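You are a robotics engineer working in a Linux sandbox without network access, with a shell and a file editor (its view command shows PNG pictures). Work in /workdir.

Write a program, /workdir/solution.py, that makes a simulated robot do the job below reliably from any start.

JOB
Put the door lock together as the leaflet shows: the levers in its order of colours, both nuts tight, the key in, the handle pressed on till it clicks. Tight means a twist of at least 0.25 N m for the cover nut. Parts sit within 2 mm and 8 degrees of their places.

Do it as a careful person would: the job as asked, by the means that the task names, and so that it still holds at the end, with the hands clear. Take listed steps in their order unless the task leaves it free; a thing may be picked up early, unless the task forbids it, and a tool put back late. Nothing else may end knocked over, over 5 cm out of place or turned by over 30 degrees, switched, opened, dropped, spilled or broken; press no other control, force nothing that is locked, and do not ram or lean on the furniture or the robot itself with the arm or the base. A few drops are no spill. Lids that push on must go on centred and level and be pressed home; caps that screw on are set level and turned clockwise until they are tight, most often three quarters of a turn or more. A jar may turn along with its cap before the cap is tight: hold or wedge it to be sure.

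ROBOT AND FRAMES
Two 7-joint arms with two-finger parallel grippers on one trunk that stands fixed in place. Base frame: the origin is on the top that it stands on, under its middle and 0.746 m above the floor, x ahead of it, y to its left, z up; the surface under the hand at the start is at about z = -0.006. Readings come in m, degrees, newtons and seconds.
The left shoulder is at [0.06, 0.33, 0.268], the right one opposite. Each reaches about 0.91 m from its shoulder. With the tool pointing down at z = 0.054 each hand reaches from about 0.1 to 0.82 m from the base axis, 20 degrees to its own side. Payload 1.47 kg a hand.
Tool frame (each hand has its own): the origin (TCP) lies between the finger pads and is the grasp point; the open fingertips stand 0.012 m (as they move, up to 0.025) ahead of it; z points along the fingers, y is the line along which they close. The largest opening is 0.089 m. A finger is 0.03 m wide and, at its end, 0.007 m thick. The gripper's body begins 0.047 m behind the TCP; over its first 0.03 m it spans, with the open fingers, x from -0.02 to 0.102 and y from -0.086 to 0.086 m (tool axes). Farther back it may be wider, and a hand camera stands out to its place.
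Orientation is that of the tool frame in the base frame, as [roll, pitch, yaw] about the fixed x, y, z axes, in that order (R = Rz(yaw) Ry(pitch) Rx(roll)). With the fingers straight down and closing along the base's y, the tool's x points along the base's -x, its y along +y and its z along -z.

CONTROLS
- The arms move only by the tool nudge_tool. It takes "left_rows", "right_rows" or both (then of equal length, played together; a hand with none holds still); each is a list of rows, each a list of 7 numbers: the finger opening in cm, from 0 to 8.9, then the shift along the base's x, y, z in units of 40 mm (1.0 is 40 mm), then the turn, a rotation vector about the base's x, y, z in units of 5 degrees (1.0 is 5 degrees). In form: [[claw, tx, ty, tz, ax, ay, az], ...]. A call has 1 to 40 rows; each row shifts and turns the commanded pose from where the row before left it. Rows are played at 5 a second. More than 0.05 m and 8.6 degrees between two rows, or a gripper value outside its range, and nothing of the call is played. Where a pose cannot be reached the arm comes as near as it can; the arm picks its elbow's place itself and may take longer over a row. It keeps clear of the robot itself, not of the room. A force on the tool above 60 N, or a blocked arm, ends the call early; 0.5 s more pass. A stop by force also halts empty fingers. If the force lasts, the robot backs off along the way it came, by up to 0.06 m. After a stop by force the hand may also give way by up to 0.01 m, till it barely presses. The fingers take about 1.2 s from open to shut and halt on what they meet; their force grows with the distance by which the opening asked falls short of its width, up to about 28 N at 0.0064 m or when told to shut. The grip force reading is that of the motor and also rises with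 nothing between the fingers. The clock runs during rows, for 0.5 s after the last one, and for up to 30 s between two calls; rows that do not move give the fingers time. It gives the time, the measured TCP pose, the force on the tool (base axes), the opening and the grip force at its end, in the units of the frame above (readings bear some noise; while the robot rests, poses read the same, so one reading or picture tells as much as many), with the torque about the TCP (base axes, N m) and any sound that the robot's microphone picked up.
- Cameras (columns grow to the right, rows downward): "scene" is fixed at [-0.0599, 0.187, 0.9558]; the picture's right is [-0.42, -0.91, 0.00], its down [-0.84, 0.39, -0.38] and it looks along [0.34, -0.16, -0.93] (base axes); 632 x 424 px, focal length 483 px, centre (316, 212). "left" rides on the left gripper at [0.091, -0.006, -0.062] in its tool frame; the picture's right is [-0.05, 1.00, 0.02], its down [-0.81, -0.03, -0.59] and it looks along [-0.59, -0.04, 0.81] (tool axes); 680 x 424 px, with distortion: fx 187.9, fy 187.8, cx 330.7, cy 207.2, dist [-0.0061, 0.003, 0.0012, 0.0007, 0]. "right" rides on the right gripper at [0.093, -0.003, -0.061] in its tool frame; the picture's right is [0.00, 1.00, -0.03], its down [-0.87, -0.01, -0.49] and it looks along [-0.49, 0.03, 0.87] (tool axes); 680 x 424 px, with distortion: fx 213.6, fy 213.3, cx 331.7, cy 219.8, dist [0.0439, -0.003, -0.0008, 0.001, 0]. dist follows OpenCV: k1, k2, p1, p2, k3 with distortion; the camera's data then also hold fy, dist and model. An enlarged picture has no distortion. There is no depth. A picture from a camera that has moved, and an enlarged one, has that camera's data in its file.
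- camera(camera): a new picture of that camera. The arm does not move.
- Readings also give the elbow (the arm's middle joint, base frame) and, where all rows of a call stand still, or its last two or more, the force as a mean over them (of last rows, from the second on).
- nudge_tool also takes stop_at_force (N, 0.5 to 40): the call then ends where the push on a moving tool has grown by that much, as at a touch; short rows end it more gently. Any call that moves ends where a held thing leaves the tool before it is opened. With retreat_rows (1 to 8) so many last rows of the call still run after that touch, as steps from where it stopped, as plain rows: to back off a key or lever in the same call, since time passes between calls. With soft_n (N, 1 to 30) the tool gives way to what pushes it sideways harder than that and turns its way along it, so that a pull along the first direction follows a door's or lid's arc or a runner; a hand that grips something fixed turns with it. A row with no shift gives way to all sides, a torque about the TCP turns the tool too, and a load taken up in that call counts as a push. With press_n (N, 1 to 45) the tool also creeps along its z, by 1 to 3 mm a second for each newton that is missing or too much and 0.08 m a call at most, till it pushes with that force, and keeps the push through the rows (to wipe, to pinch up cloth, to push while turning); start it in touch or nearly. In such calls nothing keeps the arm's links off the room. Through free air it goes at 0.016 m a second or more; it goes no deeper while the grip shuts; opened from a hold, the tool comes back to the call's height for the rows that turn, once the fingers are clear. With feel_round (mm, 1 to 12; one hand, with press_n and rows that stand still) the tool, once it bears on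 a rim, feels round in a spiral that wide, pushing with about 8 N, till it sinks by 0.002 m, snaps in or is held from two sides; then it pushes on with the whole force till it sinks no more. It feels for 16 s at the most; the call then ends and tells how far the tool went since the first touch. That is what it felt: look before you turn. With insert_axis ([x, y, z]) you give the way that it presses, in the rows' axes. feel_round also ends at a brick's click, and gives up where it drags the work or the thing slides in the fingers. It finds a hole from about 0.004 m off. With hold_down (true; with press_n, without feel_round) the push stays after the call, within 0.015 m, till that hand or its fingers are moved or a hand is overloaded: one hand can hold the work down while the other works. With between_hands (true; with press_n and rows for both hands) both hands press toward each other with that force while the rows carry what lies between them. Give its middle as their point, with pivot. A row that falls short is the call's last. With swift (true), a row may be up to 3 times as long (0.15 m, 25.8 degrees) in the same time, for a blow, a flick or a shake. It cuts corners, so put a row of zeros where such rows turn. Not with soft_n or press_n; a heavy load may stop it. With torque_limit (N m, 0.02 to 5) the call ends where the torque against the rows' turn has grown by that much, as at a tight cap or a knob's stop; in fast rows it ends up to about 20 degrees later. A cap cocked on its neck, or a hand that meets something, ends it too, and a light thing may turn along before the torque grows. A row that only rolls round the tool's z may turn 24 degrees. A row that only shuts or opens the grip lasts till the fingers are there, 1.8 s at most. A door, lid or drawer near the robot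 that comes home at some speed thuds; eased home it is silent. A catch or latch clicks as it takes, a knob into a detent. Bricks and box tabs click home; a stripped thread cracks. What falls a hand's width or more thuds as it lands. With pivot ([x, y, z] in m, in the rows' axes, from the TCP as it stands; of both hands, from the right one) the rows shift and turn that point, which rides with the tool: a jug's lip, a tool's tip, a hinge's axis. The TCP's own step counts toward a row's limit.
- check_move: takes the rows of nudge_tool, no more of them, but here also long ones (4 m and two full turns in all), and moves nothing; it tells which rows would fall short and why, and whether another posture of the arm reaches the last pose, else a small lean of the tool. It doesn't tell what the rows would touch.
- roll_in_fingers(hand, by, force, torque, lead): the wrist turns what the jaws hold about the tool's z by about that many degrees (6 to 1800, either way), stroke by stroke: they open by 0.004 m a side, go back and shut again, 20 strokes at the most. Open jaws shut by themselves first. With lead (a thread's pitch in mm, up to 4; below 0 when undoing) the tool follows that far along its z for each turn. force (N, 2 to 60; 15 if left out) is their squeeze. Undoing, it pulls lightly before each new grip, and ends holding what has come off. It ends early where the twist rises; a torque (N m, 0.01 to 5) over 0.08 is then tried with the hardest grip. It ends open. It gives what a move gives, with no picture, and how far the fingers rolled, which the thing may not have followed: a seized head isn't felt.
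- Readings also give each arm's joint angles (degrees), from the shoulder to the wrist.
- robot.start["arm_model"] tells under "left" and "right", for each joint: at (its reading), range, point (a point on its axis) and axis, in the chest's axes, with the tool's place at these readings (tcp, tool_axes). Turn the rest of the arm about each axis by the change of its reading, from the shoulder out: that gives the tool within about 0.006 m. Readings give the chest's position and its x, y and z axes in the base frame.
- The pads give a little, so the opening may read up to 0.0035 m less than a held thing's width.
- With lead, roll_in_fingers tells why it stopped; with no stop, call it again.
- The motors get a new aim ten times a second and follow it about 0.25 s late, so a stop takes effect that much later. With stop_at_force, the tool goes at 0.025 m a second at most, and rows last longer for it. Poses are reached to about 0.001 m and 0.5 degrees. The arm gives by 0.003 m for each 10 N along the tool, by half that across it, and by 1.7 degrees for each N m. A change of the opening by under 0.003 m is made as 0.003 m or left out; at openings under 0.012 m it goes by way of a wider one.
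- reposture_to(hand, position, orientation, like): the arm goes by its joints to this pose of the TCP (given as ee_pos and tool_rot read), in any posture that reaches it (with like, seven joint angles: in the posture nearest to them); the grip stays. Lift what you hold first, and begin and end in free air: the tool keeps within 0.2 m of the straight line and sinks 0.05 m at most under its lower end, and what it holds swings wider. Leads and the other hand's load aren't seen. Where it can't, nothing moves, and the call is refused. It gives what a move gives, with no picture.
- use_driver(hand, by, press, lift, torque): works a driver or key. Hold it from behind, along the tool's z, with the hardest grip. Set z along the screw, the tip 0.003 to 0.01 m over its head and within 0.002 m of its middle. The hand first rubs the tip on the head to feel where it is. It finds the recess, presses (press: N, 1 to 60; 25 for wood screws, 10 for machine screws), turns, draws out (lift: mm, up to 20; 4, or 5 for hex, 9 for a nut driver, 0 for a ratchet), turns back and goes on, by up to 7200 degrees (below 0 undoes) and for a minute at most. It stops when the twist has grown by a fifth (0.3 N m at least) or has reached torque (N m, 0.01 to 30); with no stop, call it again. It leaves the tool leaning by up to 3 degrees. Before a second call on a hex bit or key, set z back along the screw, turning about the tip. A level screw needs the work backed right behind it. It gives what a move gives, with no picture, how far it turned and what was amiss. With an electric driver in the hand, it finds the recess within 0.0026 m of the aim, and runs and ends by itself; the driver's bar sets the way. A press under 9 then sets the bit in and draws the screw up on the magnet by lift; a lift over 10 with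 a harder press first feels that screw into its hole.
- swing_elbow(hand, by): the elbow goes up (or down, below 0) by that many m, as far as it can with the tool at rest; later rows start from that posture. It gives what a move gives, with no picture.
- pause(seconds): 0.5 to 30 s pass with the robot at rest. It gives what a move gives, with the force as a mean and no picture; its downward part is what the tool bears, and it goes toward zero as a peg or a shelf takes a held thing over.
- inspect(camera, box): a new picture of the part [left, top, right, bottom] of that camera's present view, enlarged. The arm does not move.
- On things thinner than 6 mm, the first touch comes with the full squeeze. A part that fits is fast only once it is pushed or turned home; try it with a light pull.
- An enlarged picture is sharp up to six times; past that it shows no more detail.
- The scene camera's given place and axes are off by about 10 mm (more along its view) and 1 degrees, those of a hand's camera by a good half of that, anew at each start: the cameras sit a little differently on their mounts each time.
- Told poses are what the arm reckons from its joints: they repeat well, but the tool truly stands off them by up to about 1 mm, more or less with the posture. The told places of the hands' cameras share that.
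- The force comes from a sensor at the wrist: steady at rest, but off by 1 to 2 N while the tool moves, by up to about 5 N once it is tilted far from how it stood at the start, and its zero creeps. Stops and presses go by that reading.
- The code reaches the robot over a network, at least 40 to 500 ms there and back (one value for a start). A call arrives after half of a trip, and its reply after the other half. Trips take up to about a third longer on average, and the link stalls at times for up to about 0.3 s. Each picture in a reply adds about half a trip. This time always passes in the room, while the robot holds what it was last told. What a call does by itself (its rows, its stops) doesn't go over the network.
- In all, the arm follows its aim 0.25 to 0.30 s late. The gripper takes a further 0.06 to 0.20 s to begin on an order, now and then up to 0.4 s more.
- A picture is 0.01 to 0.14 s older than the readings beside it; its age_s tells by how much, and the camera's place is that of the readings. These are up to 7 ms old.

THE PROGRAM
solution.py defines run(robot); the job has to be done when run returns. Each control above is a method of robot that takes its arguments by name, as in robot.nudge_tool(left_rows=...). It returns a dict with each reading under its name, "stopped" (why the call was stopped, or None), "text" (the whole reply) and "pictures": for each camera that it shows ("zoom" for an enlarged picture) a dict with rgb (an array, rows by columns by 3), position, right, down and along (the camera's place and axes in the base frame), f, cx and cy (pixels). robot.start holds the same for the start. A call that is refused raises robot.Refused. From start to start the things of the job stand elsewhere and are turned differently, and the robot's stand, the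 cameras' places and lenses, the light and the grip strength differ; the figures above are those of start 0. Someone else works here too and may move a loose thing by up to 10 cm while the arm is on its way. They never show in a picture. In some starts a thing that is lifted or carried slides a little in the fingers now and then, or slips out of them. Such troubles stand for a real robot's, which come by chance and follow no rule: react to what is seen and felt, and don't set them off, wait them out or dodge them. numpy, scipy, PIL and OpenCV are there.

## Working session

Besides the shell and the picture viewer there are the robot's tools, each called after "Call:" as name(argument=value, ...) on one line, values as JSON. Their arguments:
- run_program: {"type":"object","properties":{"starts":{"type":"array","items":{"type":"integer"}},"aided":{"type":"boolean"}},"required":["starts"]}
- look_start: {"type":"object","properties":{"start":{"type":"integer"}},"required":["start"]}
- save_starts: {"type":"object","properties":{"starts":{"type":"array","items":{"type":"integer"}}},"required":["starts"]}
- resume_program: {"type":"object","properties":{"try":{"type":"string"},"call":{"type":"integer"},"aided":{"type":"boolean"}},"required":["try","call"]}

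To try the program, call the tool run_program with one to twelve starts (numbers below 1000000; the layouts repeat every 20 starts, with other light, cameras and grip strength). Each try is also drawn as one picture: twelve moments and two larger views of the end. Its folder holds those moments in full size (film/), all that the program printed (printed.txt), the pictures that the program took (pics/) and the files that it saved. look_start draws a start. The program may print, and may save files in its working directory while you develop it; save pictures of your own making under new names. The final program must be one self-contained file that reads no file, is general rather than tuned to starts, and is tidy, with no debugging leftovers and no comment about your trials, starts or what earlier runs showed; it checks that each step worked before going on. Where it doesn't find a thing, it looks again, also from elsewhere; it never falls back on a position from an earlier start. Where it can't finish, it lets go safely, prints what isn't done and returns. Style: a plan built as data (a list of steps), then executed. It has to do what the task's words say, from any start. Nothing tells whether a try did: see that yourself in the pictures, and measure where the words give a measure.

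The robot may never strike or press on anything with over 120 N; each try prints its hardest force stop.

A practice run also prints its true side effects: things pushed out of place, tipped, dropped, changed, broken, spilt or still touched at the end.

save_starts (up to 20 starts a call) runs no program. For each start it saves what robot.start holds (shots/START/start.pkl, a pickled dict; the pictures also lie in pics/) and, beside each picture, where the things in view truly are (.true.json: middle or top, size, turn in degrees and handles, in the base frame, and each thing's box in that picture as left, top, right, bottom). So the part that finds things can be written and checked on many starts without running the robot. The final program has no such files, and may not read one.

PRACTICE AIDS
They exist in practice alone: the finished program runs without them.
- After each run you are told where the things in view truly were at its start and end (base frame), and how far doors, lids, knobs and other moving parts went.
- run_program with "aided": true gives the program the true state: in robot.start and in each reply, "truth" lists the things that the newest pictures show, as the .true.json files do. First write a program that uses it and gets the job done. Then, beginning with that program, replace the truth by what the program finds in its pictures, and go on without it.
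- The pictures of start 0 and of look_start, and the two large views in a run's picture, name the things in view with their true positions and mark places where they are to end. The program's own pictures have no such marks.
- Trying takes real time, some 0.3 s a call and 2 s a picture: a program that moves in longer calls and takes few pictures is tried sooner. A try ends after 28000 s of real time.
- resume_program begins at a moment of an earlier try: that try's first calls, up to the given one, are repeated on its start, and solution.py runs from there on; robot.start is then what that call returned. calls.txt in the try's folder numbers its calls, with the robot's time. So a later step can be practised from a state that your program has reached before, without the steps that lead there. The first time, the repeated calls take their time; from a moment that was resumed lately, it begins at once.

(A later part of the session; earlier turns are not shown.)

View /workdir/dev/a.png

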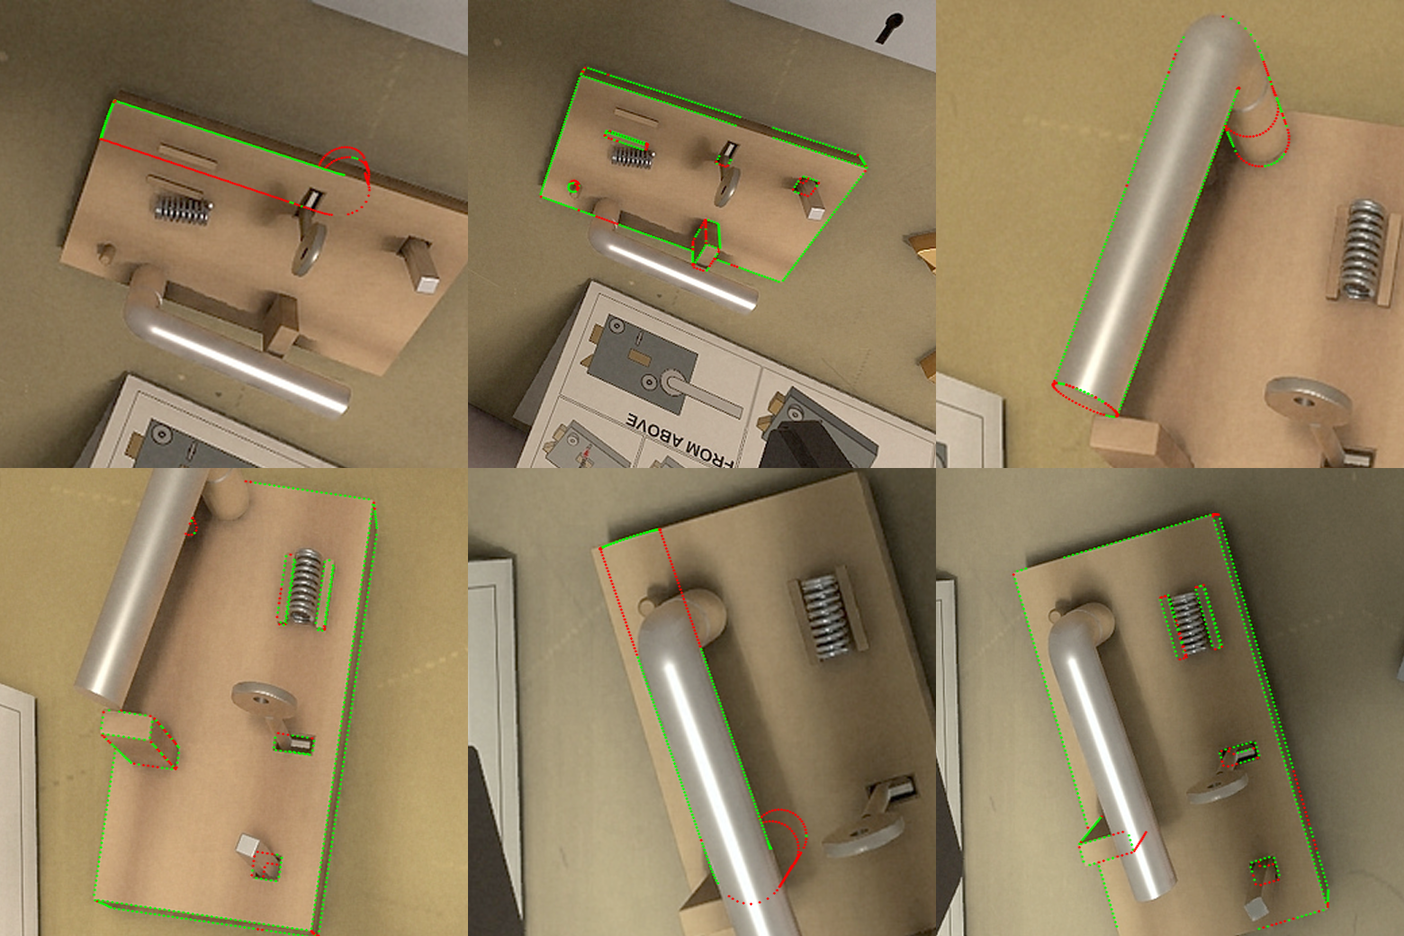

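```bash
cd /workdir && ls && wc -l src/*.py && cat src/0*.py src/10*.py src/20*.py src/30*.py
```

```text
build.sh
dev
pics
runs
shots
solution.py
src
start0
   70 src/10_geometry.py
   75 src/20_kinematics.py
  155 src/30_shapes.py
  137 src/35_drawings.py
  138 src/40_vision.py
   83 src/45_search.py
  105 src/50_room.py
  140 src/55_arm.py
  903 total
"""Assembles the mortice lock as its leaflet shows.

The hand cameras find the parts and measure them against drawings of their edges. The plan is a list of
steps, each of which picks one part, seats it, and checks the result. Lengths are in mm, angles in degrees.
"""
import itertools
from dataclasses import dataclass, field, replace

import cv2
import numpy as np
from scipy.optimize import least_squares
from scipy.spatial.transform import Rotation


# ---------------------------------------------------------------- geometry

def rotation(axis, angle):
    """4 x 4 turn (or a stack of them) about the x, y or z axis (0, 1, 2)."""
    a = np.radians(np.asarray(angle, float))
    T = np.tile(np.eye(4), a.shape + (1, 1))
    i, j = (axis + 1) % 3, (axis + 2) % 3
    T[..., i, i] = T[..., j, j] = np.cos(a)
    T[..., j, i] = np.sin(a)
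    T[..., i, j] = -np.sin(a)
    return T


def pose(x=0.0, y=0.0, z=0.0, yaw=0.0):
    T = rotation(2, yaw)
    T[:3, 3] = x, y, z
    return T


def twist(v):
    """Pose from a shift and a rotation vector."""
    T = pose(*v[:3])
    T[:3, :3] = cv2.Rodrigues(np.radians(np.asarray(v[3:6], float)))[0]
    return T


def turn_of(T):
    return Rotation.from_matrix(T[:3, :3]).as_rotvec(degrees=True)


def yaw_of(T):
    return np.degrees(np.arctan2(T[1, 0], T[0, 0]))


def tilt_of(T):
    return np.degrees(np.arccos(np.clip(T[2, 2], -1, 1)))


def apply(T, points):
    return np.asarray(points, float) @ T[:3, :3].T + T[:3, 3]


def wrap(angle, period=360.0):
    return (angle + period / 2) % period - period / 2


def norm(v):
    return np.linalg.norm(v, axis=-1)


def unit(v):
    return v / np.maximum(norm(v), 1e-9)[..., None]


inv = np.linalg.inv
DOWN = rotation(0, 180)
# ---------------------------------------------------------------- arm kinematics

HANDS = ("left", "right")
SHOULDER = {"left": np.array([60.0, 330.0, 268.0]), "right": np.array([60.0, -330.0, 268.0])}
JOINT_SIGN = {"left": np.array([-1, 1, -1, 1, -1, 1, -1]), "right": np.ones(7)}
JOINT_LOW = np.array([-175.0, -116, -175, -3, -175, -95, -175])
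JOINT_HIGH = np.array([175.0, 118, 175, 181, 175, 178, 175])
UPPER_ARM, FOREARM, WRIST = (52.5, 0, 293.0), (-77.5, 0, 342.5), (-76.0, 0, 97.0)
FLANGE_TO_TOOL = pose(0, 0, 149.8, 180)


def link_poses(hand, q):
    """Poses of the seven links and of the tool for joint angles q (..., 7)."""
    q = np.asarray(q, float)
    offsets = (SHOULDER[hand], (0, 0, 0), (0, 0, 0), UPPER_ARM, FOREARM, (0, 0, 0), WRIST)
    T, out = np.eye(4), []
    for k, offset in enumerate(offsets):
        T = T @ pose(*offset) @ rotation(1 if k % 2 else 2, q[..., k])
        out.append(T)
    return out + [T @ FLANGE_TO_TOOL]


def postures(hand, T, spacing=4.0, margin=6.0):
    """Joint angles that reach tool pose T, sampled along the last joint."""
    q7 = np.repeat(np.arange(-172, 173, spacing), 2)
    link6 = T @ inv(FLANGE_TO_TOOL) @ rotation(2, -q7) @ inv(pose(*WRIST))
    v = np.einsum("nji,nj->ni", link6[:, :3, :3], SHOULDER[hand] - link6[:, :3, 3])
    a, b = np.array(UPPER_ARM), np.array(FOREARM)
    with np.errstate(invalid="ignore"):
        bend = np.arccos((norm(v) ** 2 - a @ a - b @ b) / (2 * norm(a) * norm(b)))
        q4 = np.degrees(bend + np.arctan2(a[0], a[2]) - np.arctan2(b[0], b[2]))
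        u = -b - rotation(1, -q4)[:, :3, :3] @ a
        q5 = np.degrees(np.arcsin(-v[:, 1] / u[:, 0]))
        q5[1::2] = wrap(180 - q5[1::2])
        q6 = np.degrees(np.arctan2(u[:, 0] * np.cos(np.radians(q5)), u[:, 2]) - np.arctan2(v[:, 0], v[:, 2]))
        R = link6 @ rotation(1, -q6) @ rotation(2, -q5) @ rotation(1, -q4)
        q1 = np.degrees(np.arctan2(R[:, 1, 2], R[:, 0, 2]))
        q2 = np.degrees(np.arccos(np.clip(R[:, 2, 2], -1, 1)))
        q3 = np.degrees(np.arctan2(R[:, 2, 1], -R[:, 2, 0]))
        q = wrap(np.vstack([np.c_[q1, q2, q3, q4, q5, q6, q7], np.c_[q1 + 180, -q2, q3 + 180, q4, q5, q6, q7]]))
        return q[np.all((q > JOINT_LOW + margin) & (q < JOINT_HIGH - margin), axis=1)]


def beads(*stations):
    """Overlapping spheres (x, y, z, radius) strung along the given ones."""
    out = [np.array(stations[:1], float)]
    for a, b in itertools.pairwise(np.array(stations, float)):
        n = int(np.ceil(norm(b[:3] - a[:3]) / min(a[3], b[3])))
        out.append(np.linspace(a, b, n + 1)[1:])
    return np.vstack(out)


LINK_SPHERES = (
    (0, beads((0, 0, -230, 52), (0, 0, -100, 48), (0, 0, 0, 50))),
    (1, beads((0, 75, 0, 48), (0, 75, 105, 48), (0, 0, 115, 48), (0, 0, 180, 48))),
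    (2, beads((0, 0, 200, 48), (52, 0, 293, 50))),
    (3, beads((0, -80, 0, 52), (-60, -75, 80, 42), (-77, 0, 120, 42))),
    (4, beads((0, 0, -170, 42), (0, -20, -130, 38), (0, -75, -70, 30), (0, -65, 0, 40))),
    (5, beads((0, 0, 0, 42), (-76, 0, -30, 44), (-76, 0, 90, 42))),
    (7, beads((0, 0, -120, 45))),
    (7, beads((0, -55, -75, 32), (0, 55, -75, 32))),
    (7, beads((55, 0, -105, 22), (93, 0, -68, 22))),
    (8, beads((0, -55, -35, 32), (0, -35, 0, 26), (0, 35, 0, 26), (0, 55, -35, 32))),
)


def arm_spheres(hand, q):
    """Centres (..., n, 3), radii and link numbers of the spheres that enclose an arm; link 8 is the fingers."""
    T = link_poses(hand, q)
    T.append(T[-1])
    mirror = (1, JOINT_SIGN[hand][0], 1)
    centres = [s[:, :3] * mirror @ np.swapaxes(T[k][..., :3, :3], -1, -2) + T[k][..., None, :3, 3]
               for k, s in LINK_SPHERES]
    return (np.concatenate(centres, axis=-2), np.concatenate([s[:, 3] for _, s in LINK_SPHERES]),
            np.concatenate([np.full(len(s), k) for k, s in LINK_SPHERES]))
# ---------------------------------------------------------------- drawings of things

EDGE_SPACING = 1.0


@dataclass
class Shape:
    """Edges are rows of point, tangent, the two face normals, rounding radius and weight.

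    Solids are upright prisms (frame, outline segments, bottom, top) that hide what lies behind them.
    """
    edges: np.ndarray = field(default_factory=lambda: np.zeros((0, 14)))
    solids: tuple = ()

    def __add__(self, other):
        return Shape(np.vstack([self.edges, other.edges]), self.solids + other.solids)

    def moved(self, T):
        size = norm(T[:3, 0])
        e = self.edges.copy()
        e[:, :3] = apply(T, e[:, :3])
        e[:, 3:12] = (e[:, 3:12].reshape(-1, 3) @ T[:3, :3].T / size).reshape(-1, 9)
        e[:, 12] *= size
        return Shape(e, tuple((T @ frame, *rest) for frame, *rest in self.solids))

    def scaled(self, size):
        return self.moved(np.diag([size, size, size, 1.0]))

    def weighted(self, weight):
        return Shape(self.edges * np.r_[np.ones(13), weight] if weight else self.edges[:0], self.solids)

    def sample(self, count):
        return self.edges[np.linspace(0, len(self.edges) - 1, count).astype(int), :3]

    def hides(self, points, eye, skip=0.5):
        """Which points have a solid between them and the eye, not counting the first `skip` mm."""
        hidden = np.zeros(len(points), bool)
        start = (skip / norm(eye - points))[:, None]
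        for frame, segments, bottom, top in self.solids:
            p = apply(inv(frame), points)
            d = apply(inv(frame), eye) - p + 1e-9
            corners = np.c_[[segments.min((0, 1)), segments.max((0, 1))], [bottom, top]]
            spans = np.sort((corners[:, None] - p) / d, axis=0)
            near = ~hidden & (np.maximum(spans[0].max(1), start[:, 0]) <= np.minimum(spans[1].min(1), 1))
            p, d, t0 = p[near], d[near], start[near]
            a, e = segments[:, 0], segments[:, 1] - segments[:, 0]
            wx, wy = a[:, 0] - p[:, :1], a[:, 1] - p[:, 1:2]
            det = d[:, :1] * e[:, 1] - d[:, 1:2] * e[:, 0] + 1e-12
            t, u = (wx * e[:, 1] - wy * e[:, 0]) / det, (wx * d[:, 1:2] - wy * d[:, :1]) / det
            crosses = (u >= 0) & (u < 1)
            enter, leave = np.maximum(spans[0][near, 2:], t0), spans[1][near, 2:]
            hidden[near] = (crosses & (t > enter) & (t < leave)).any(1) | ((crosses & (t > enter)).sum(1) % 2 == 1)
        return hidden

    def outline(self, eye):
        """Points, tangents and weights of the edges that show from the eye."""
        e = self.edges
        p, t, a, b, r = e[:, :3], e[:, 3:6], e[:, 6:9], e[:, 9:12], e[:, 12]
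        view = unit(eye - p)
        faces = ((a * view).sum(1) > 0).astype(int) + ((b * view).sum(1) > 0)
        faces[norm(a) == 0] = 1
        out = unit(np.cross(t, view))
        out[(out * (a + b)).sum(1) < 0] *= -1
        p = p + r[:, None] * np.where(faces[:, None] == 2, unit(a + b), out)
        weight = e[:, 13] * np.where((faces == 2) & (r > 0.2), 0.35, 1) * norm(np.cross(t, view))
        keep = np.flatnonzero(faces)
        keep = keep[~self.hides(p[keep], eye, 0.5 + 2.5 * np.minimum(r[keep], 1))]
        return p[keep], t[keep], weight[keep]


def edge_rows(points, tangent, a, b, radius=0.0, weight=1.0):
    columns = [np.broadcast_to(c, np.shape(points)) for c in (points, tangent, a, b)]
    return Shape(np.c_[np.hstack(columns), np.tile([radius, weight], (len(points), 1))])


def line(start, end, a, b, radius=0.0, spacing=EDGE_SPACING):
    """A straight edge between two faces with the normals a and b; a long one counts less for its length."""
    start, end, a, b = (np.asarray(v, float) for v in (start, end, a, b))
    n = max(int(norm(end - start) / spacing - 0.437), 1)
    points = np.linspace(start, end, n + 2)[1:-1] - radius * (a + b) / (1 + a @ b)
    return edge_rows(points, unit(end - start), a, b, radius, min(1, (20 / n) ** 0.6))


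def rod(start, end, radius):
    """The two flanks of a round bar."""
    return line(start, end, (0, 0, 0), (0, 0, 0), radius) + line(end, start, (0, 0, 0), (0, 0, 0), radius)


def tube(path, radius):
    """The two flanks of a bent bar."""
    tangent = unit(np.gradient(path, axis=0))
    return edge_rows(path, tangent, 0, 0, radius) + edge_rows(path, -tangent, 0, 0, radius)


def disc(radius, x=0.0, y=0.0, n=20):
    a = np.linspace(0, 2 * np.pi, n, endpoint=False)
    return np.c_[x + radius * np.cos(a), y + radius * np.sin(a)]


def rectangle(x0, x1, y0, y1):
    return [(x0, y0), (x1, y0), (x1, y1), (x0, y1)]


def rounded(x0, x1, y0, y1, radius):
    arcs = disc(radius, n=12)[(3 * np.arange(2, 6)[:, None] + np.arange(4)) % 12]
    return (np.array(rectangle(x0 + radius, x1 - radius, y0 + radius, y1 - radius))[:, None] + arcs).reshape(-1, 2)


def solid(loops, bottom, top):
    segments = np.vstack([np.stack([loop, np.roll(loop, -1, 0)], 1) for loop in loops])
    return Shape(solids=((np.eye(4), segments.astype(float), bottom, top),))


def prism(outline, bottom, top, holes=(), radius=0.0, skip=()):
    """An upright prism; loops run anticlockwise, and the sides numbered in `skip` get no edges."""
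    loops = [np.array(outline, float)] + [np.array(hole, float)[::-1] for hole in holes]
    shape, side = solid(loops, bottom, top), itertools.count()
    for loop in loops:
        ahead = np.roll(loop, -1, 0)
        normals = np.c_[unit(ahead - loop)[:, ::-1] * (1, -1), np.zeros(len(loop))]
        for p, q, before, normal in zip(loop, ahead, np.roll(normals, 1, 0), normals):
            if next(side) in skip:
                continue
            shape += line((*p, top), (*q, top), normal, (0, 0, 1), radius)
            shape += line((*p, bottom), (*q, bottom), normal, (0, 0, -1), radius).weighted(0.6)
            if np.cross(before, normal)[2] > 0.6:
                shape += line((*p, bottom), (*p, top), before, normal, radius)
    return shape


def box(x0, x1, y0, y1, bottom, top, radius=0.0):
    return prism(rectangle(x0, x1, y0, y1), bottom, top, radius=radius)


def marking(outline, z, spacing=EDGE_SPACING):
    up = (0, 0, 1)
    return sum((line((*p, z), (*q, z), up, up, 0, spacing) for p, q in zip(outline, np.roll(outline, -1, 0))), Shape())


def turned(profile, x=0.0, y=0.0):
    """A round body; the profile (radius, height) runs up its outside, then inward and down its bore."""
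    profile = np.array(profile, float)
    steps = unit(np.diff(np.vstack([profile[0] - (1, 0), profile, profile[-1] - (1, 0)]), axis=0))
    shape = Shape()
    for k, (r, z) in enumerate(profile):
        ring = np.c_[disc(1, n=int(4.37 * r) + 16), np.zeros(int(4.37 * r) + 16)]
        a, b = (ring * s[1] - (0, 0, s[0]) for s in steps[k:k + 2])
        shape += edge_rows(ring * r + (0, 0, z), np.cross((0, 0, 1), ring), a, b, weight=1 if k else 0.6)
    bore = [disc(profile[-1, 0] * 1.02)] if profile[-1, 1] < profile[:, 1].max() else []
    for (r0, z0), (r1, z1) in itertools.pairwise(profile):
        if z1 > z0:
            shape += solid([disc(min(r0, r1))] + bore, z0, z1)
            if r0 == r1:
                shape += rod((0, 0, z0), (0, 0, z1), r0)
    return shape.moved(pose(x, y))cat: 'src/0*.py': No such file or directory
```

```bash
cd /workdir && cat src/35*.py src/40*.py src/45*.py
```

```text
# ---------------------------------------------------------------- the hand and the lock's parts, at nominal size

FLOOR, RIM, LID = 2.73, 24.57, 27.5
HUB, PIVOT, KEYWAY = (-50.23, 7.74), (-9.57, -11.64), (17.5, -34.3)
STUDS = (-17.32, 23.23), (55.32, -37.83)
STUMP = (-21.23, 0.0)
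LEVER_THICKNESS = 2.75
STAND_TOP = 20.7
LEAFLET_SLOPE = rotation(0, 60)
LEAFLET_LABELS = (103.6, 240.3), (173.9, 240.3), (-178.6, 147.9), (-108.4, 147.9)


def fingertip(gap):
    """How far the fingertips stand ahead of the tool's origin at this opening."""
    return np.sqrt(55 ** 2 - (gap / 2 - 8.935) ** 2) - 30.04


def draw_fingers(gap):
    finger = (prism(rounded(1.4, 38.8, -14.6, 14.6, 2.85), 0, 2.05)
              + prism(rounded(0, 40, -15.85, 15.85, 4), 2.05, 7, skip=range(4, 11))
              + solid([rectangle(17, 50, -11, 11)], 7, 12.7) + solid([rectangle(37, 80, -19, 19)], 2, 24))
    finger = finger.moved(pose(0, gap / 2, fingertip(gap), 90) @ rotation(1, 90))
    return finger + finger.moved(pose(yaw=180))


def hand_boxes(gap):
    """Low and high corners of the boxes that enclose the hand's half on the side of positive y."""
    tip, y = fingertip(gap), gap / 2
    return np.array([[(-16, y, tip - 40), (16, y + 7, tip)], [(-12, y, tip - 40), (12, y + 13, tip - 16)],
                     [(-20, y, tip - 50), (20, y + 22, tip - 37)], [(-20, 0, -80), (20, y + 42, tip - 50)],
                     [(-20, 0, -100), (102, 45, -47)]])


def draw_case():
    walls = [(-72.5, -50.3), (69.94, -50.3), (69.94, -47.6), (-69.8, -47.6), (-69.8, 47.6), (69.94, 47.6),
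             (69.94, 50.3), (-72.5, 50.3)]
    shape = box(-72.5, 72.5, -50.3, 50.3, 0, FLOOR) + prism(walls, FLOOR, RIM, skip=(1, 5))
    for *outline, top in ((69.94, 72.5, -50.3, -26.98, RIM), (69.94, 72.5, 3.61, 19.53, RIM),
                          (69.94, 72.5, 42.46, 50.3, RIM), (-5.43, 3.92, 31.2, 35.0, 12.12),
                          (-5.43, 3.92, 42.37, 46.3, 12.12), (22.95, 27.04, 19.54, 32.58, 20.62),
                          (30.16, 53.25, 16.7, 19.9, 12.47), (30.16, 53.25, 32.5, 34.9, 12.47),
                          (30.16, 53.25, 19.9, 32.5, 8.42)):
        shape += box(*outline, FLOOR, top, 0.33)
    shape += turned([(12.79, FLOOR), (12.79, 8.32), (10.77, 8.32), (9.63, 7.11), (9.63, FLOOR)], *HUB)
    shape += turned([(6.76, FLOOR), (6.76, 6.87), (5.29, 6.87), (3.33, 5.05), (3.33, FLOOR)], *KEYWAY)
    shape += turned([(2.92, FLOOR), (2.92, 22.39), (1.75, 24.44)], *PIVOT)
    shape += turned([(1.92, FLOOR), (1.92, 15.16), (0.97, 17.12)], -42.51, 30.02)
    for stud in STUDS:
        shape += turned([(4.26, FLOOR), (4.26, RIM), (2.93, RIM), (2.93, 37.78), (1.95, 39.45)], *stud)
    return shape


def draw_latch():
    head = [(0, -10.25), (6.76, -10.25), (6.76, -13.24), (12.47, -13.24), (12.47, -10.25), (18.06, -10.25),
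            (29.63, 8.0), (29.63, 10.25), (12.47, 10.25), (12.47, 13.24), (6.76, 13.24), (6.76, 10.25), (0, 10.25)]
    return (prism(head, 0, 18.8, radius=0.4) + box(-117.6, 0, 5.04, 10.25, 0, 7.5, 0.3)
            + box(-117.6, -112.35, -5.6, 5.04, 0, 12.3, 0.3))


def draw_dead_bolt():
    tail = [(-72.5, -9.61), (-44.68, -9.61), (-41.74, -5.82), (-28.03, -5.82), (-25.16, -11.53), (0, -11.53),
            (0, 11.51), (-72.5, 11.51)]
    return (box(0, 33.5, -14.56, 14.56, 0, 19.1, 1.2) + prism(tail, 0, 3.45, [rectangle(-65.42, -47.76, -3.5, 3.5)])
            + turned([(2.25, 3.45), (2.25, 16.5), (1.17, 19.55)], *STUMP))


def draw_follower():
    return (turned([(9.16, 0), (9.16, 23.68), (8.23, 24.75)]) + marking(rectangle(-4.15, 4.15, -4.15, 4.15), 24.75)
            + box(-3.78, 3.78, 8.5, 25.1, 6.2, 12.45, 1.0).weighted(2))


def draw_spring():
    turns = np.linspace(0, 10, 420)
    x = np.interp(turns, (0, 1.2, 8.8, 10), (-12.85, -11.73, 11.73, 12.85))
    coil = tube(np.c_[x, 4.8 * np.cos(2 * np.pi * turns), 4.8 * np.sin(2 * np.pi * turns)], 0.85)
    return coil + solid([disc(4.0)], -12, 12).moved(rotation(1, 90))


def draw_lever():
    """The belly and the gate differ from lever to lever, and are left out."""
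    outline = [(-7.6, -6.7), (-2.8, -11.5), (13.53, -12.45), (20.25, -9.5), (34, -9.5), (40.8, -12.45),
               (51.2, -12.45), (53.15, 0), (51.2, 12.45), (-2.8, 11.5), (-7.6, 6.7)]
    holes = [rectangle(27, 33.5, -5.2, 4.45), rectangle(37.2, 44.7, -3.45, 3.45), disc(3.7, n=12)]
    return (prism(outline, 0, LEVER_THICKNESS, holes, skip=(2, 3, 4, 12, 18))
            + marking(rectangle(7.28, 24.7, -8.53, 10.85), LEVER_THICKNESS).weighted(0.5))


def draw_spacer():
    return turned([(7.78, 0.37), (7.78, 5.23), (7.41, 5.6), (3.83, 5.6), (3.24, 5.0), (3.24, 0.59)])


def draw_cover():
    x, y = KEYWAY
    keyhole = [*disc(3.77, x, y, 12)[np.r_[10:12, 0:9]], (x - 2.16, -45.8), (x + 2.16, -45.8)]
    holes = [disc(10.0, *HUB, 36), keyhole] + [disc(3.5, *stud, 14) for stud in STUDS]
    return (prism(rectangle(-72.5, 72.5, -50.3, 50.3), 0, LID - RIM, holes)
            + box(-8.63, 24.0, -13.38, 1.75, LID - RIM, 12.1, 0.6))


def draw_nut():
    return turned([(11.45, 7.8), (11.45, 18.2), (11.2, 19.0), (3.78, 19.0), (3.15, 18.4), (3.15, 7.8)])


def draw_key():
    bow = prism(disc(12.13, n=60), -2.3, 2.3, radius=1.1).moved(pose(z=61.2) @ rotation(1, 90))
    return bow + rod((0, 0, 0), (0, 0, 48), 2.86) + solid([disc(2.8)], 0, 48) + box(-1.5, 1.5, -11.25, -2, 5, 17.5, 0.3)


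def draw_spindle():
    return box(-3.84, 3.84, -3.84, 3.84, 0, 56.7, 0.7)


def draw_rose():
    return turned([(20.3, 0), (20.3, 6.11), (18.85, 7.82), (6.89, 7.82), (5.89, 6.82), (5.89, 1.0)])


def draw_handle():
    angles = np.linspace(0, np.pi / 2, 20)
    bend = tube(np.c_[10 * np.cos(angles) - 10, 0 * angles, 33.7 + 10 * np.sin(angles)], 8.94)
    bar = rod((0, 0, 10), (0, 0, 106), 8.94) + solid([disc(8.8)], 0, 106) + turned([(8.94, 106.6), (8.94, 106.7)])
    neck = turned([(9.2, 0), (9.2, 15)]) + rod((0, 0, 15), (0, 0, 33.7), 8.94) + solid([disc(8.8)], 0, 43.7)
    return neck + bend + bar.moved(pose(z=43.7) @ rotation(1, -90))


def draw_stand():
    sockets = [rectangle(-73.2, -62, -23.9, -12.7), rectangle(-18.5, -11, -30.6, -13.8)]
    return (prism(rectangle(-91.8, 91.8, -40.4, 51), 0, STAND_TOP, sockets)
            + box(34, 62.7, -28.3, -24.7, STAND_TOP, 23.7) + box(34, 62.7, -11.9, -8.3, STAND_TOP, 23.7)
            + box(-32.75, -23.3, 23, 43.5, STAND_TOP, 55.5))


def draw_leaflet():
    """The sheet, its grid of panels, and the finished lock in its last panel."""
    frames = [rectangle(-220, 220, 3.6, 320.4), rectangle(122.1, 197.9, 25.7, 80)]
    frames += [rectangle(-211.4, 211.4, 12.1, 288.2), rectangle(-211.4, 211.4, 104.3, 196.4)]
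    frames += [rectangle(-141, -70.5, 12.1, 288.2), rectangle(0, 141, 104.3, 288.2), rectangle(70.5, 211.4, 12.1, 288.2)]
    return sum((marking(frame, 0, 3.0) for frame in frames), Shape()).moved(LEAFLET_SLOPE)
# ---------------------------------------------------------------- measuring in pictures

@dataclass
class View:
    """An undistorted picture, its camera, the shapes that may hide things in it, and the pose of its hand."""
    rgb: np.ndarray
    camera: np.ndarray
    focal: float
    centre: np.ndarray
    screens: Shape
    tool: np.ndarray

    def __post_init__(self):
        self.tone = cv2.GaussianBlur(np.log(self.rgb.astype(np.float32) + 40), (0, 0), 0.7)
        self.station = tuple(np.rint(self.camera[:3, 3] / 10))

    def project(self, points):
        c = apply(inv(self.camera), points)
        return c[..., :2] / np.maximum(c[..., 2:], 1.0) * self.focal + self.centre

    def contains(self, uv, border=3):
        return np.all((uv > border) & (uv < np.array(self.rgb.shape[1::-1]) - 1 - border), axis=-1)

    def merit(self, points):
        """How well each point shows: best from straight above, zero where hidden."""
        uv, eye = self.project(points), self.camera[:3, 3]
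        merit = unit(eye - points)[:, 2] * self.contains(uv, 8)
        merit[merit > 0] *= ~self.screens.hides(points[merit > 0], eye)
        return merit

    def colours(self, points):
        """The colours of those points that show."""
        uv = self.project(points)
        uv = np.rint(uv[self.contains(uv) & ~self.screens.hides(points, self.camera[:3, 3])]).astype(int)
        return self.rgb[uv[:, 1], uv[:, 0]].astype(float)


@dataclass
class Probes:
    """Lines across a shape's edges, with the offsets and strengths of the picture's edges along each."""
    points: np.ndarray
    normals: np.ndarray
    weights: np.ndarray
    pixel: np.ndarray
    offsets: np.ndarray
    strengths: np.ndarray

    def nearest(self, shift, spread):
        """The most likely offset for each probe when it has moved by `shift`, and the belief in it."""
        belief = self.strengths * np.exp(-0.5 * ((self.offsets - shift[:, None]) / spread[:, None]) ** 2)
        best = np.arange(len(belief)), belief.argmax(1)
        return self.offsets[best], belief[best]


def probe(shape, T, view, reach, limit=900):
    """Finds the picture's edges within `reach` of those of the shape at pose T."""
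    eye = apply(inv(T), view.camera[:3, 3])
    edges = shape.edges[view.contains(view.project(apply(T, shape.edges[:, :3])), -60)]
    stride = len(edges) // (2 * limit) + 1
    p, t, w = Shape(edges[::stride], shape.solids).outline(eye)
    world = apply(T, p)
    keep = view.contains(view.project(world), 5) & ~view.screens.hides(world, view.camera[:3, 3], 1.0)
    p, t, w = p[keep], t[keep], w[keep] * stride
    if not len(p):
        return p, p, w, w, np.zeros((0, 5)), np.zeros((0, 5))
    m = unit(np.cross(t, eye - p))
    uv, ahead, aside = (view.project(apply(T, p + d)) for d in (0, 0.1 * t, 0.1 * m))
    along = unit(ahead - uv)
    across = along[:, ::-1] * (1, -1)
    rate = ((aside - uv) * across).sum(1) * 10
    across, pixel = across * np.sign(rate)[:, None], 1 / np.abs(rate)
    n = int(np.clip(reach / np.median(pixel), 3, 60)) + 3
    steps = np.arange(-n, n + 1)
    grid = uv[:, None] + steps[:, None] * across[:, None]
    strips = [cv2.remap(view.tone, (grid + k * along[:, None]).astype(np.float32), None, cv2.INTER_LINEAR,
                        borderMode=cv2.BORDER_REPLICATE) for k in (-2, 0, 2)]
    mean = sum(strips) / 3
    slope = norm(mean[:, 2:] - mean[:, :-2]) / 2
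    skew = norm(strips[2] - strips[0])[:, 2:-2] / 4
    left, mid, right = slope[:, :-2], slope[:, 1:-1], slope[:, 2:]
    peak = (mid > left) & (mid >= right)
    strength = peak * mid ** 2 / (mid ** 2 + 0.016 ** 2 + (2.5 * skew) ** 2) * (0.85 + 0.15 * np.tanh(mid / 0.1))
    offset = steps[2:-2] + peak * 0.5 * (left - right) / np.minimum(left - 2 * mid + right, -1e-9)
    best = np.arange(len(p))[:, None], np.argsort(-strength, axis=1)[:, :5]
    return p, m, w, pixel, offset[best] * pixel[:, None], strength[best]


def probe_all(shape, T, views, reach):
    return Probes(*map(np.concatenate, zip(*(probe(shape, T, view, reach) for view in views))))


@dataclass
class Fit:
    """A measured pose, the share of the shape's edges that the pictures bear out, and how much of it shows."""
    pose: np.ndarray
    score: float = 0.0
    seen: float = 0.0
    size: float = 1.0


def best_start(probes, J, reach, slack):
    """The shift and turn, on a coarse grid, that brings most probes onto an edge."""
    pick = slice(None, None, len(J) // 250 + 1)
    w, J = probes.weights[pick], J[pick] * slack
    gain, axes = np.linalg.eigh(J.T @ (J * w[:, None]) / w.sum())
    gain, axes = np.sqrt(np.maximum(gain[-3:], 1e-9)), axes[:, -3:]
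    step = max(reach / 9, 0.2)
    spans = [np.arange(-n, n + 1) * step / g for g in gain for n in [int(min(0.7 * reach, 2.5 * g) / step)]]
    grid = np.stack(np.meshgrid(*spans), -1).reshape(-1, 3) @ axes.T
    bins = np.arange(-60, 61) * step / 3
    table = (probes.strengths[pick, :, None] * np.exp(-0.5 * ((probes.offsets[pick, :, None] - bins) / step) ** 2))
    index = np.clip(np.rint(grid @ J.T * 3 / step).astype(int) + 60, 0, 120)
    score = table.max(1)[np.arange(len(J)), index] @ w / w.sum() - 0.004 * norm(grid) ** 2
    return grid[score.argmax()] * slack, step


def fit(shape, guess, views, slack, reach=3.0, stretch=1e-6):
    """Lays a shape's edges onto the pictures' edges.

    `slack` tells how far the guess may be off along and about the shape's axes, `stretch` how far its size.
    """
    slack = np.r_[slack, stretch]
    total = np.zeros(7)
    for stage, span in enumerate((reach, max(reach / 3, 1.0), 0.8)):
        probes = probe_all(shape.scaled(1 + total[6]), guess @ twist(total), views, span)
        if len(probes.points) < 12:
            return Fit(guess)
        p, m = probes.points, probes.normals
        J = np.c_[m, np.radians(np.cross(p, m)), (p * m).sum(1)]
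        x, coarse = best_start(probes, J, reach, slack) if stage == 0 else (np.zeros(7), span / 3)
        fine = 0.1 + 0.5 * probes.pixel
        for blur in np.geomspace(1.5 * coarse, 0.03, 8):
            offset, belief = probes.nearest(J @ x, fine + blur)
            w = belief * probes.weights / (fine + blur) ** 2 / 8
            x = np.linalg.solve(J.T @ (J * w[:, None]) + np.diag(slack ** -2), J.T @ (w * offset) - total / slack ** 2)
        total += x
    belief = probes.nearest(J @ x, 1.6 * fine)[1]
    return Fit(guess @ twist(total), belief @ probes.weights / probes.weights.sum(), probes.weights.sum(), 1 + total[6])
# ---------------------------------------------------------------- searching pictures for a shape

class Chart:
    """Pictures redrawn as seen from straight above, at any height, to search for things that lie level."""
    DIRECTIONS = 12

    def __init__(self, views, low, high, cell=1.25):
        self.views, self.low, self.cell, self.pitch = views, np.array(low[:2], float), cell, 2.4 * cell
        self.cells = ((np.array(high[:2]) - self.low) / self.cell).astype(int)
        self.layers = {}

    def picture(self, z):
        """The plane at height z, two pixels a cell, each from the view that sees it best, and that view's number."""
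        size, step = tuple(2 * self.cells), self.cell / 2
        x, y = (np.linspace(a, a + n * self.cell, n // 4) for a, n in zip(self.low, self.cells))
        points = np.stack([*np.meshgrid(x, y), np.full((len(y), len(x)), z)], -1).reshape(-1, 3)
        merit = np.array([view.merit(points) for view in self.views])
        source = np.where(merit.max(0) > 0, merit.argmax(0), 255).astype(np.uint8).reshape(len(y), -1)
        source = cv2.resize(source, size, interpolation=cv2.INTER_NEAREST)
        plane = np.array([[step, 0, self.low[0] - step / 2], [0, step, self.low[1] - step / 2], [0, 0, z], [0, 0, 1]])
        tone = np.zeros((*source.shape, 3), np.float32)
        for k, view in enumerate(self.views):
            lens = np.array([[view.focal, 0, view.centre[0], 0], [0, view.focal, view.centre[1], 0], [0, 0, 1, 0]])
            blur = max(0.5 * step * view.focal / abs(view.camera[2, 3] - z), 0.1)
            warped = cv2.warpPerspective(cv2.GaussianBlur(view.tone, (0, 0), blur), lens @ inv(view.camera) @ plane,
                                         size, flags=cv2.INTER_LINEAR | cv2.WARP_INVERSE_MAP,
                                         borderMode=cv2.BORDER_REPLICATE)
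            cv2.copyTo(warped, np.uint8(source == k), tone)
        return tone, source

    def layer(self, level):
        """For each direction, how surely an edge that runs that way lies at each cell."""
        if level not in self.layers:
            tone, source = self.picture(level * self.pitch)
            gx, gy = (cv2.Sobel(tone, -1, k, 1 - k, scale=1 / 8) for k in (1, 0))
            c, s = (cv2.blur(v @ np.ones(3, np.float32), (3, 3)) for v in (gy * gy - gx * gx, -2 * gx * gy))
            power = np.hypot(c, s) + 1e-12
            strength = power / (power + 0.016 ** 2 + 0.15 * cv2.dilate(power, np.ones((5, 5))))
            strength[cv2.morphologyEx(source, cv2.MORPH_GRADIENT, np.ones((5, 5))) > 0] = 0
            maps = []
            for a in np.arange(self.DIRECTIONS, dtype=np.float32) * np.float32(2 * np.pi / self.DIRECTIONS):
                aligned = np.clip(2.5 * (c * np.cos(a) + s * np.sin(a)) / power - 1.4, 0, 1)
                fine = cv2.dilate(np.uint8(255 * strength * aligned), np.ones((3, 3)))
                maps.append(cv2.resize(fine, tuple(self.cells), interpolation=cv2.INTER_AREA))
            self.layers[level] = np.uint8(np.clip(maps - 0.5 * np.mean(maps, axis=0, dtype=np.float32), 0, 255))
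        return self.layers[level]

    def search(self, shape, z, period=360, count=6):
        """The likeliest poses, either way round, of a shape at height z that repeats after a turn by `period`."""
        p, t, w = shape.outline(np.array([0.0, 0.0, 1e5]))
        pick = np.searchsorted(np.cumsum(w), (np.arange(90) + 0.5) * w.sum() / 90)
        middle = np.r_[(p.min(0) + p.max(0))[:2] / 2, 0]
        p, t = p[pick] - middle, t[pick]
        reach = int(norm(p[:, :2]).max() / self.cell) + 2
        levels = np.rint((p[:, 2] + z) / self.pitch).astype(int)
        layers = {k: np.pad(self.layer(k), ((0, 0), (reach, reach), (reach, reach))) for k in set(levels)}
        nx, ny = self.cells
        best, best_yaw = np.zeros((ny, nx), np.uint16), np.zeros((ny, nx), np.float32)
        for yaw in np.linspace(0, period, int(np.radians(period) * reach / 1.6) + 1, endpoint=False):
            shifts = np.rint(apply(pose(yaw=yaw), p)[:, :2] / self.cell).astype(int) + reach
            ways = np.rint((np.degrees(np.arctan2(t[:, 1], t[:, 0])) + yaw) * self.DIRECTIONS / 180).astype(int)
            score = np.zeros_like(best)
            for (i, j), level, way in zip(shifts, levels, ways % self.DIRECTIONS):
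                score += layers[level][way, j:j + ny, i:i + nx]
            best_yaw[score > best] = yaw
            np.maximum(best, score, out=best)
        found = []
        for _ in range(count):
            j, i = np.unravel_index(best.argmax(), best.shape)
            spot = pose(*(self.low + self.cell * np.array([i, j])), z, best_yaw[j, i])
            found += [spot @ pose(yaw=flip) @ pose(*-middle) for flip in (0, 180) if flip < period or not flip]
            cv2.circle(best, (int(i), int(j)), 7, 0, -1)
        return found

    def candidates(self, shape, z, period=360, count=6, height_slack=0.7, stretch=1e-6):
        """Searches for a shape, and fits each find to the pictures from the two places that see it best."""
        stations = [list(group) for _, group in itertools.groupby(self.views, lambda view: view.station)]
        fits = []
        for guess in self.search(shape, z, period, count):
            points = apply(guess, shape.sample(30))
            best = sorted(stations, key=lambda views: -np.max([view.merit(points) for view in views], axis=0).sum())
            fits.append(fit(shape, guess, sum(best[:2], []), (2, 2, height_slack, 0.1, 0.1, 4), 2.4 * self.cell, stretch))
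        return sorted(fits, key=lambda found: -found.score)
```

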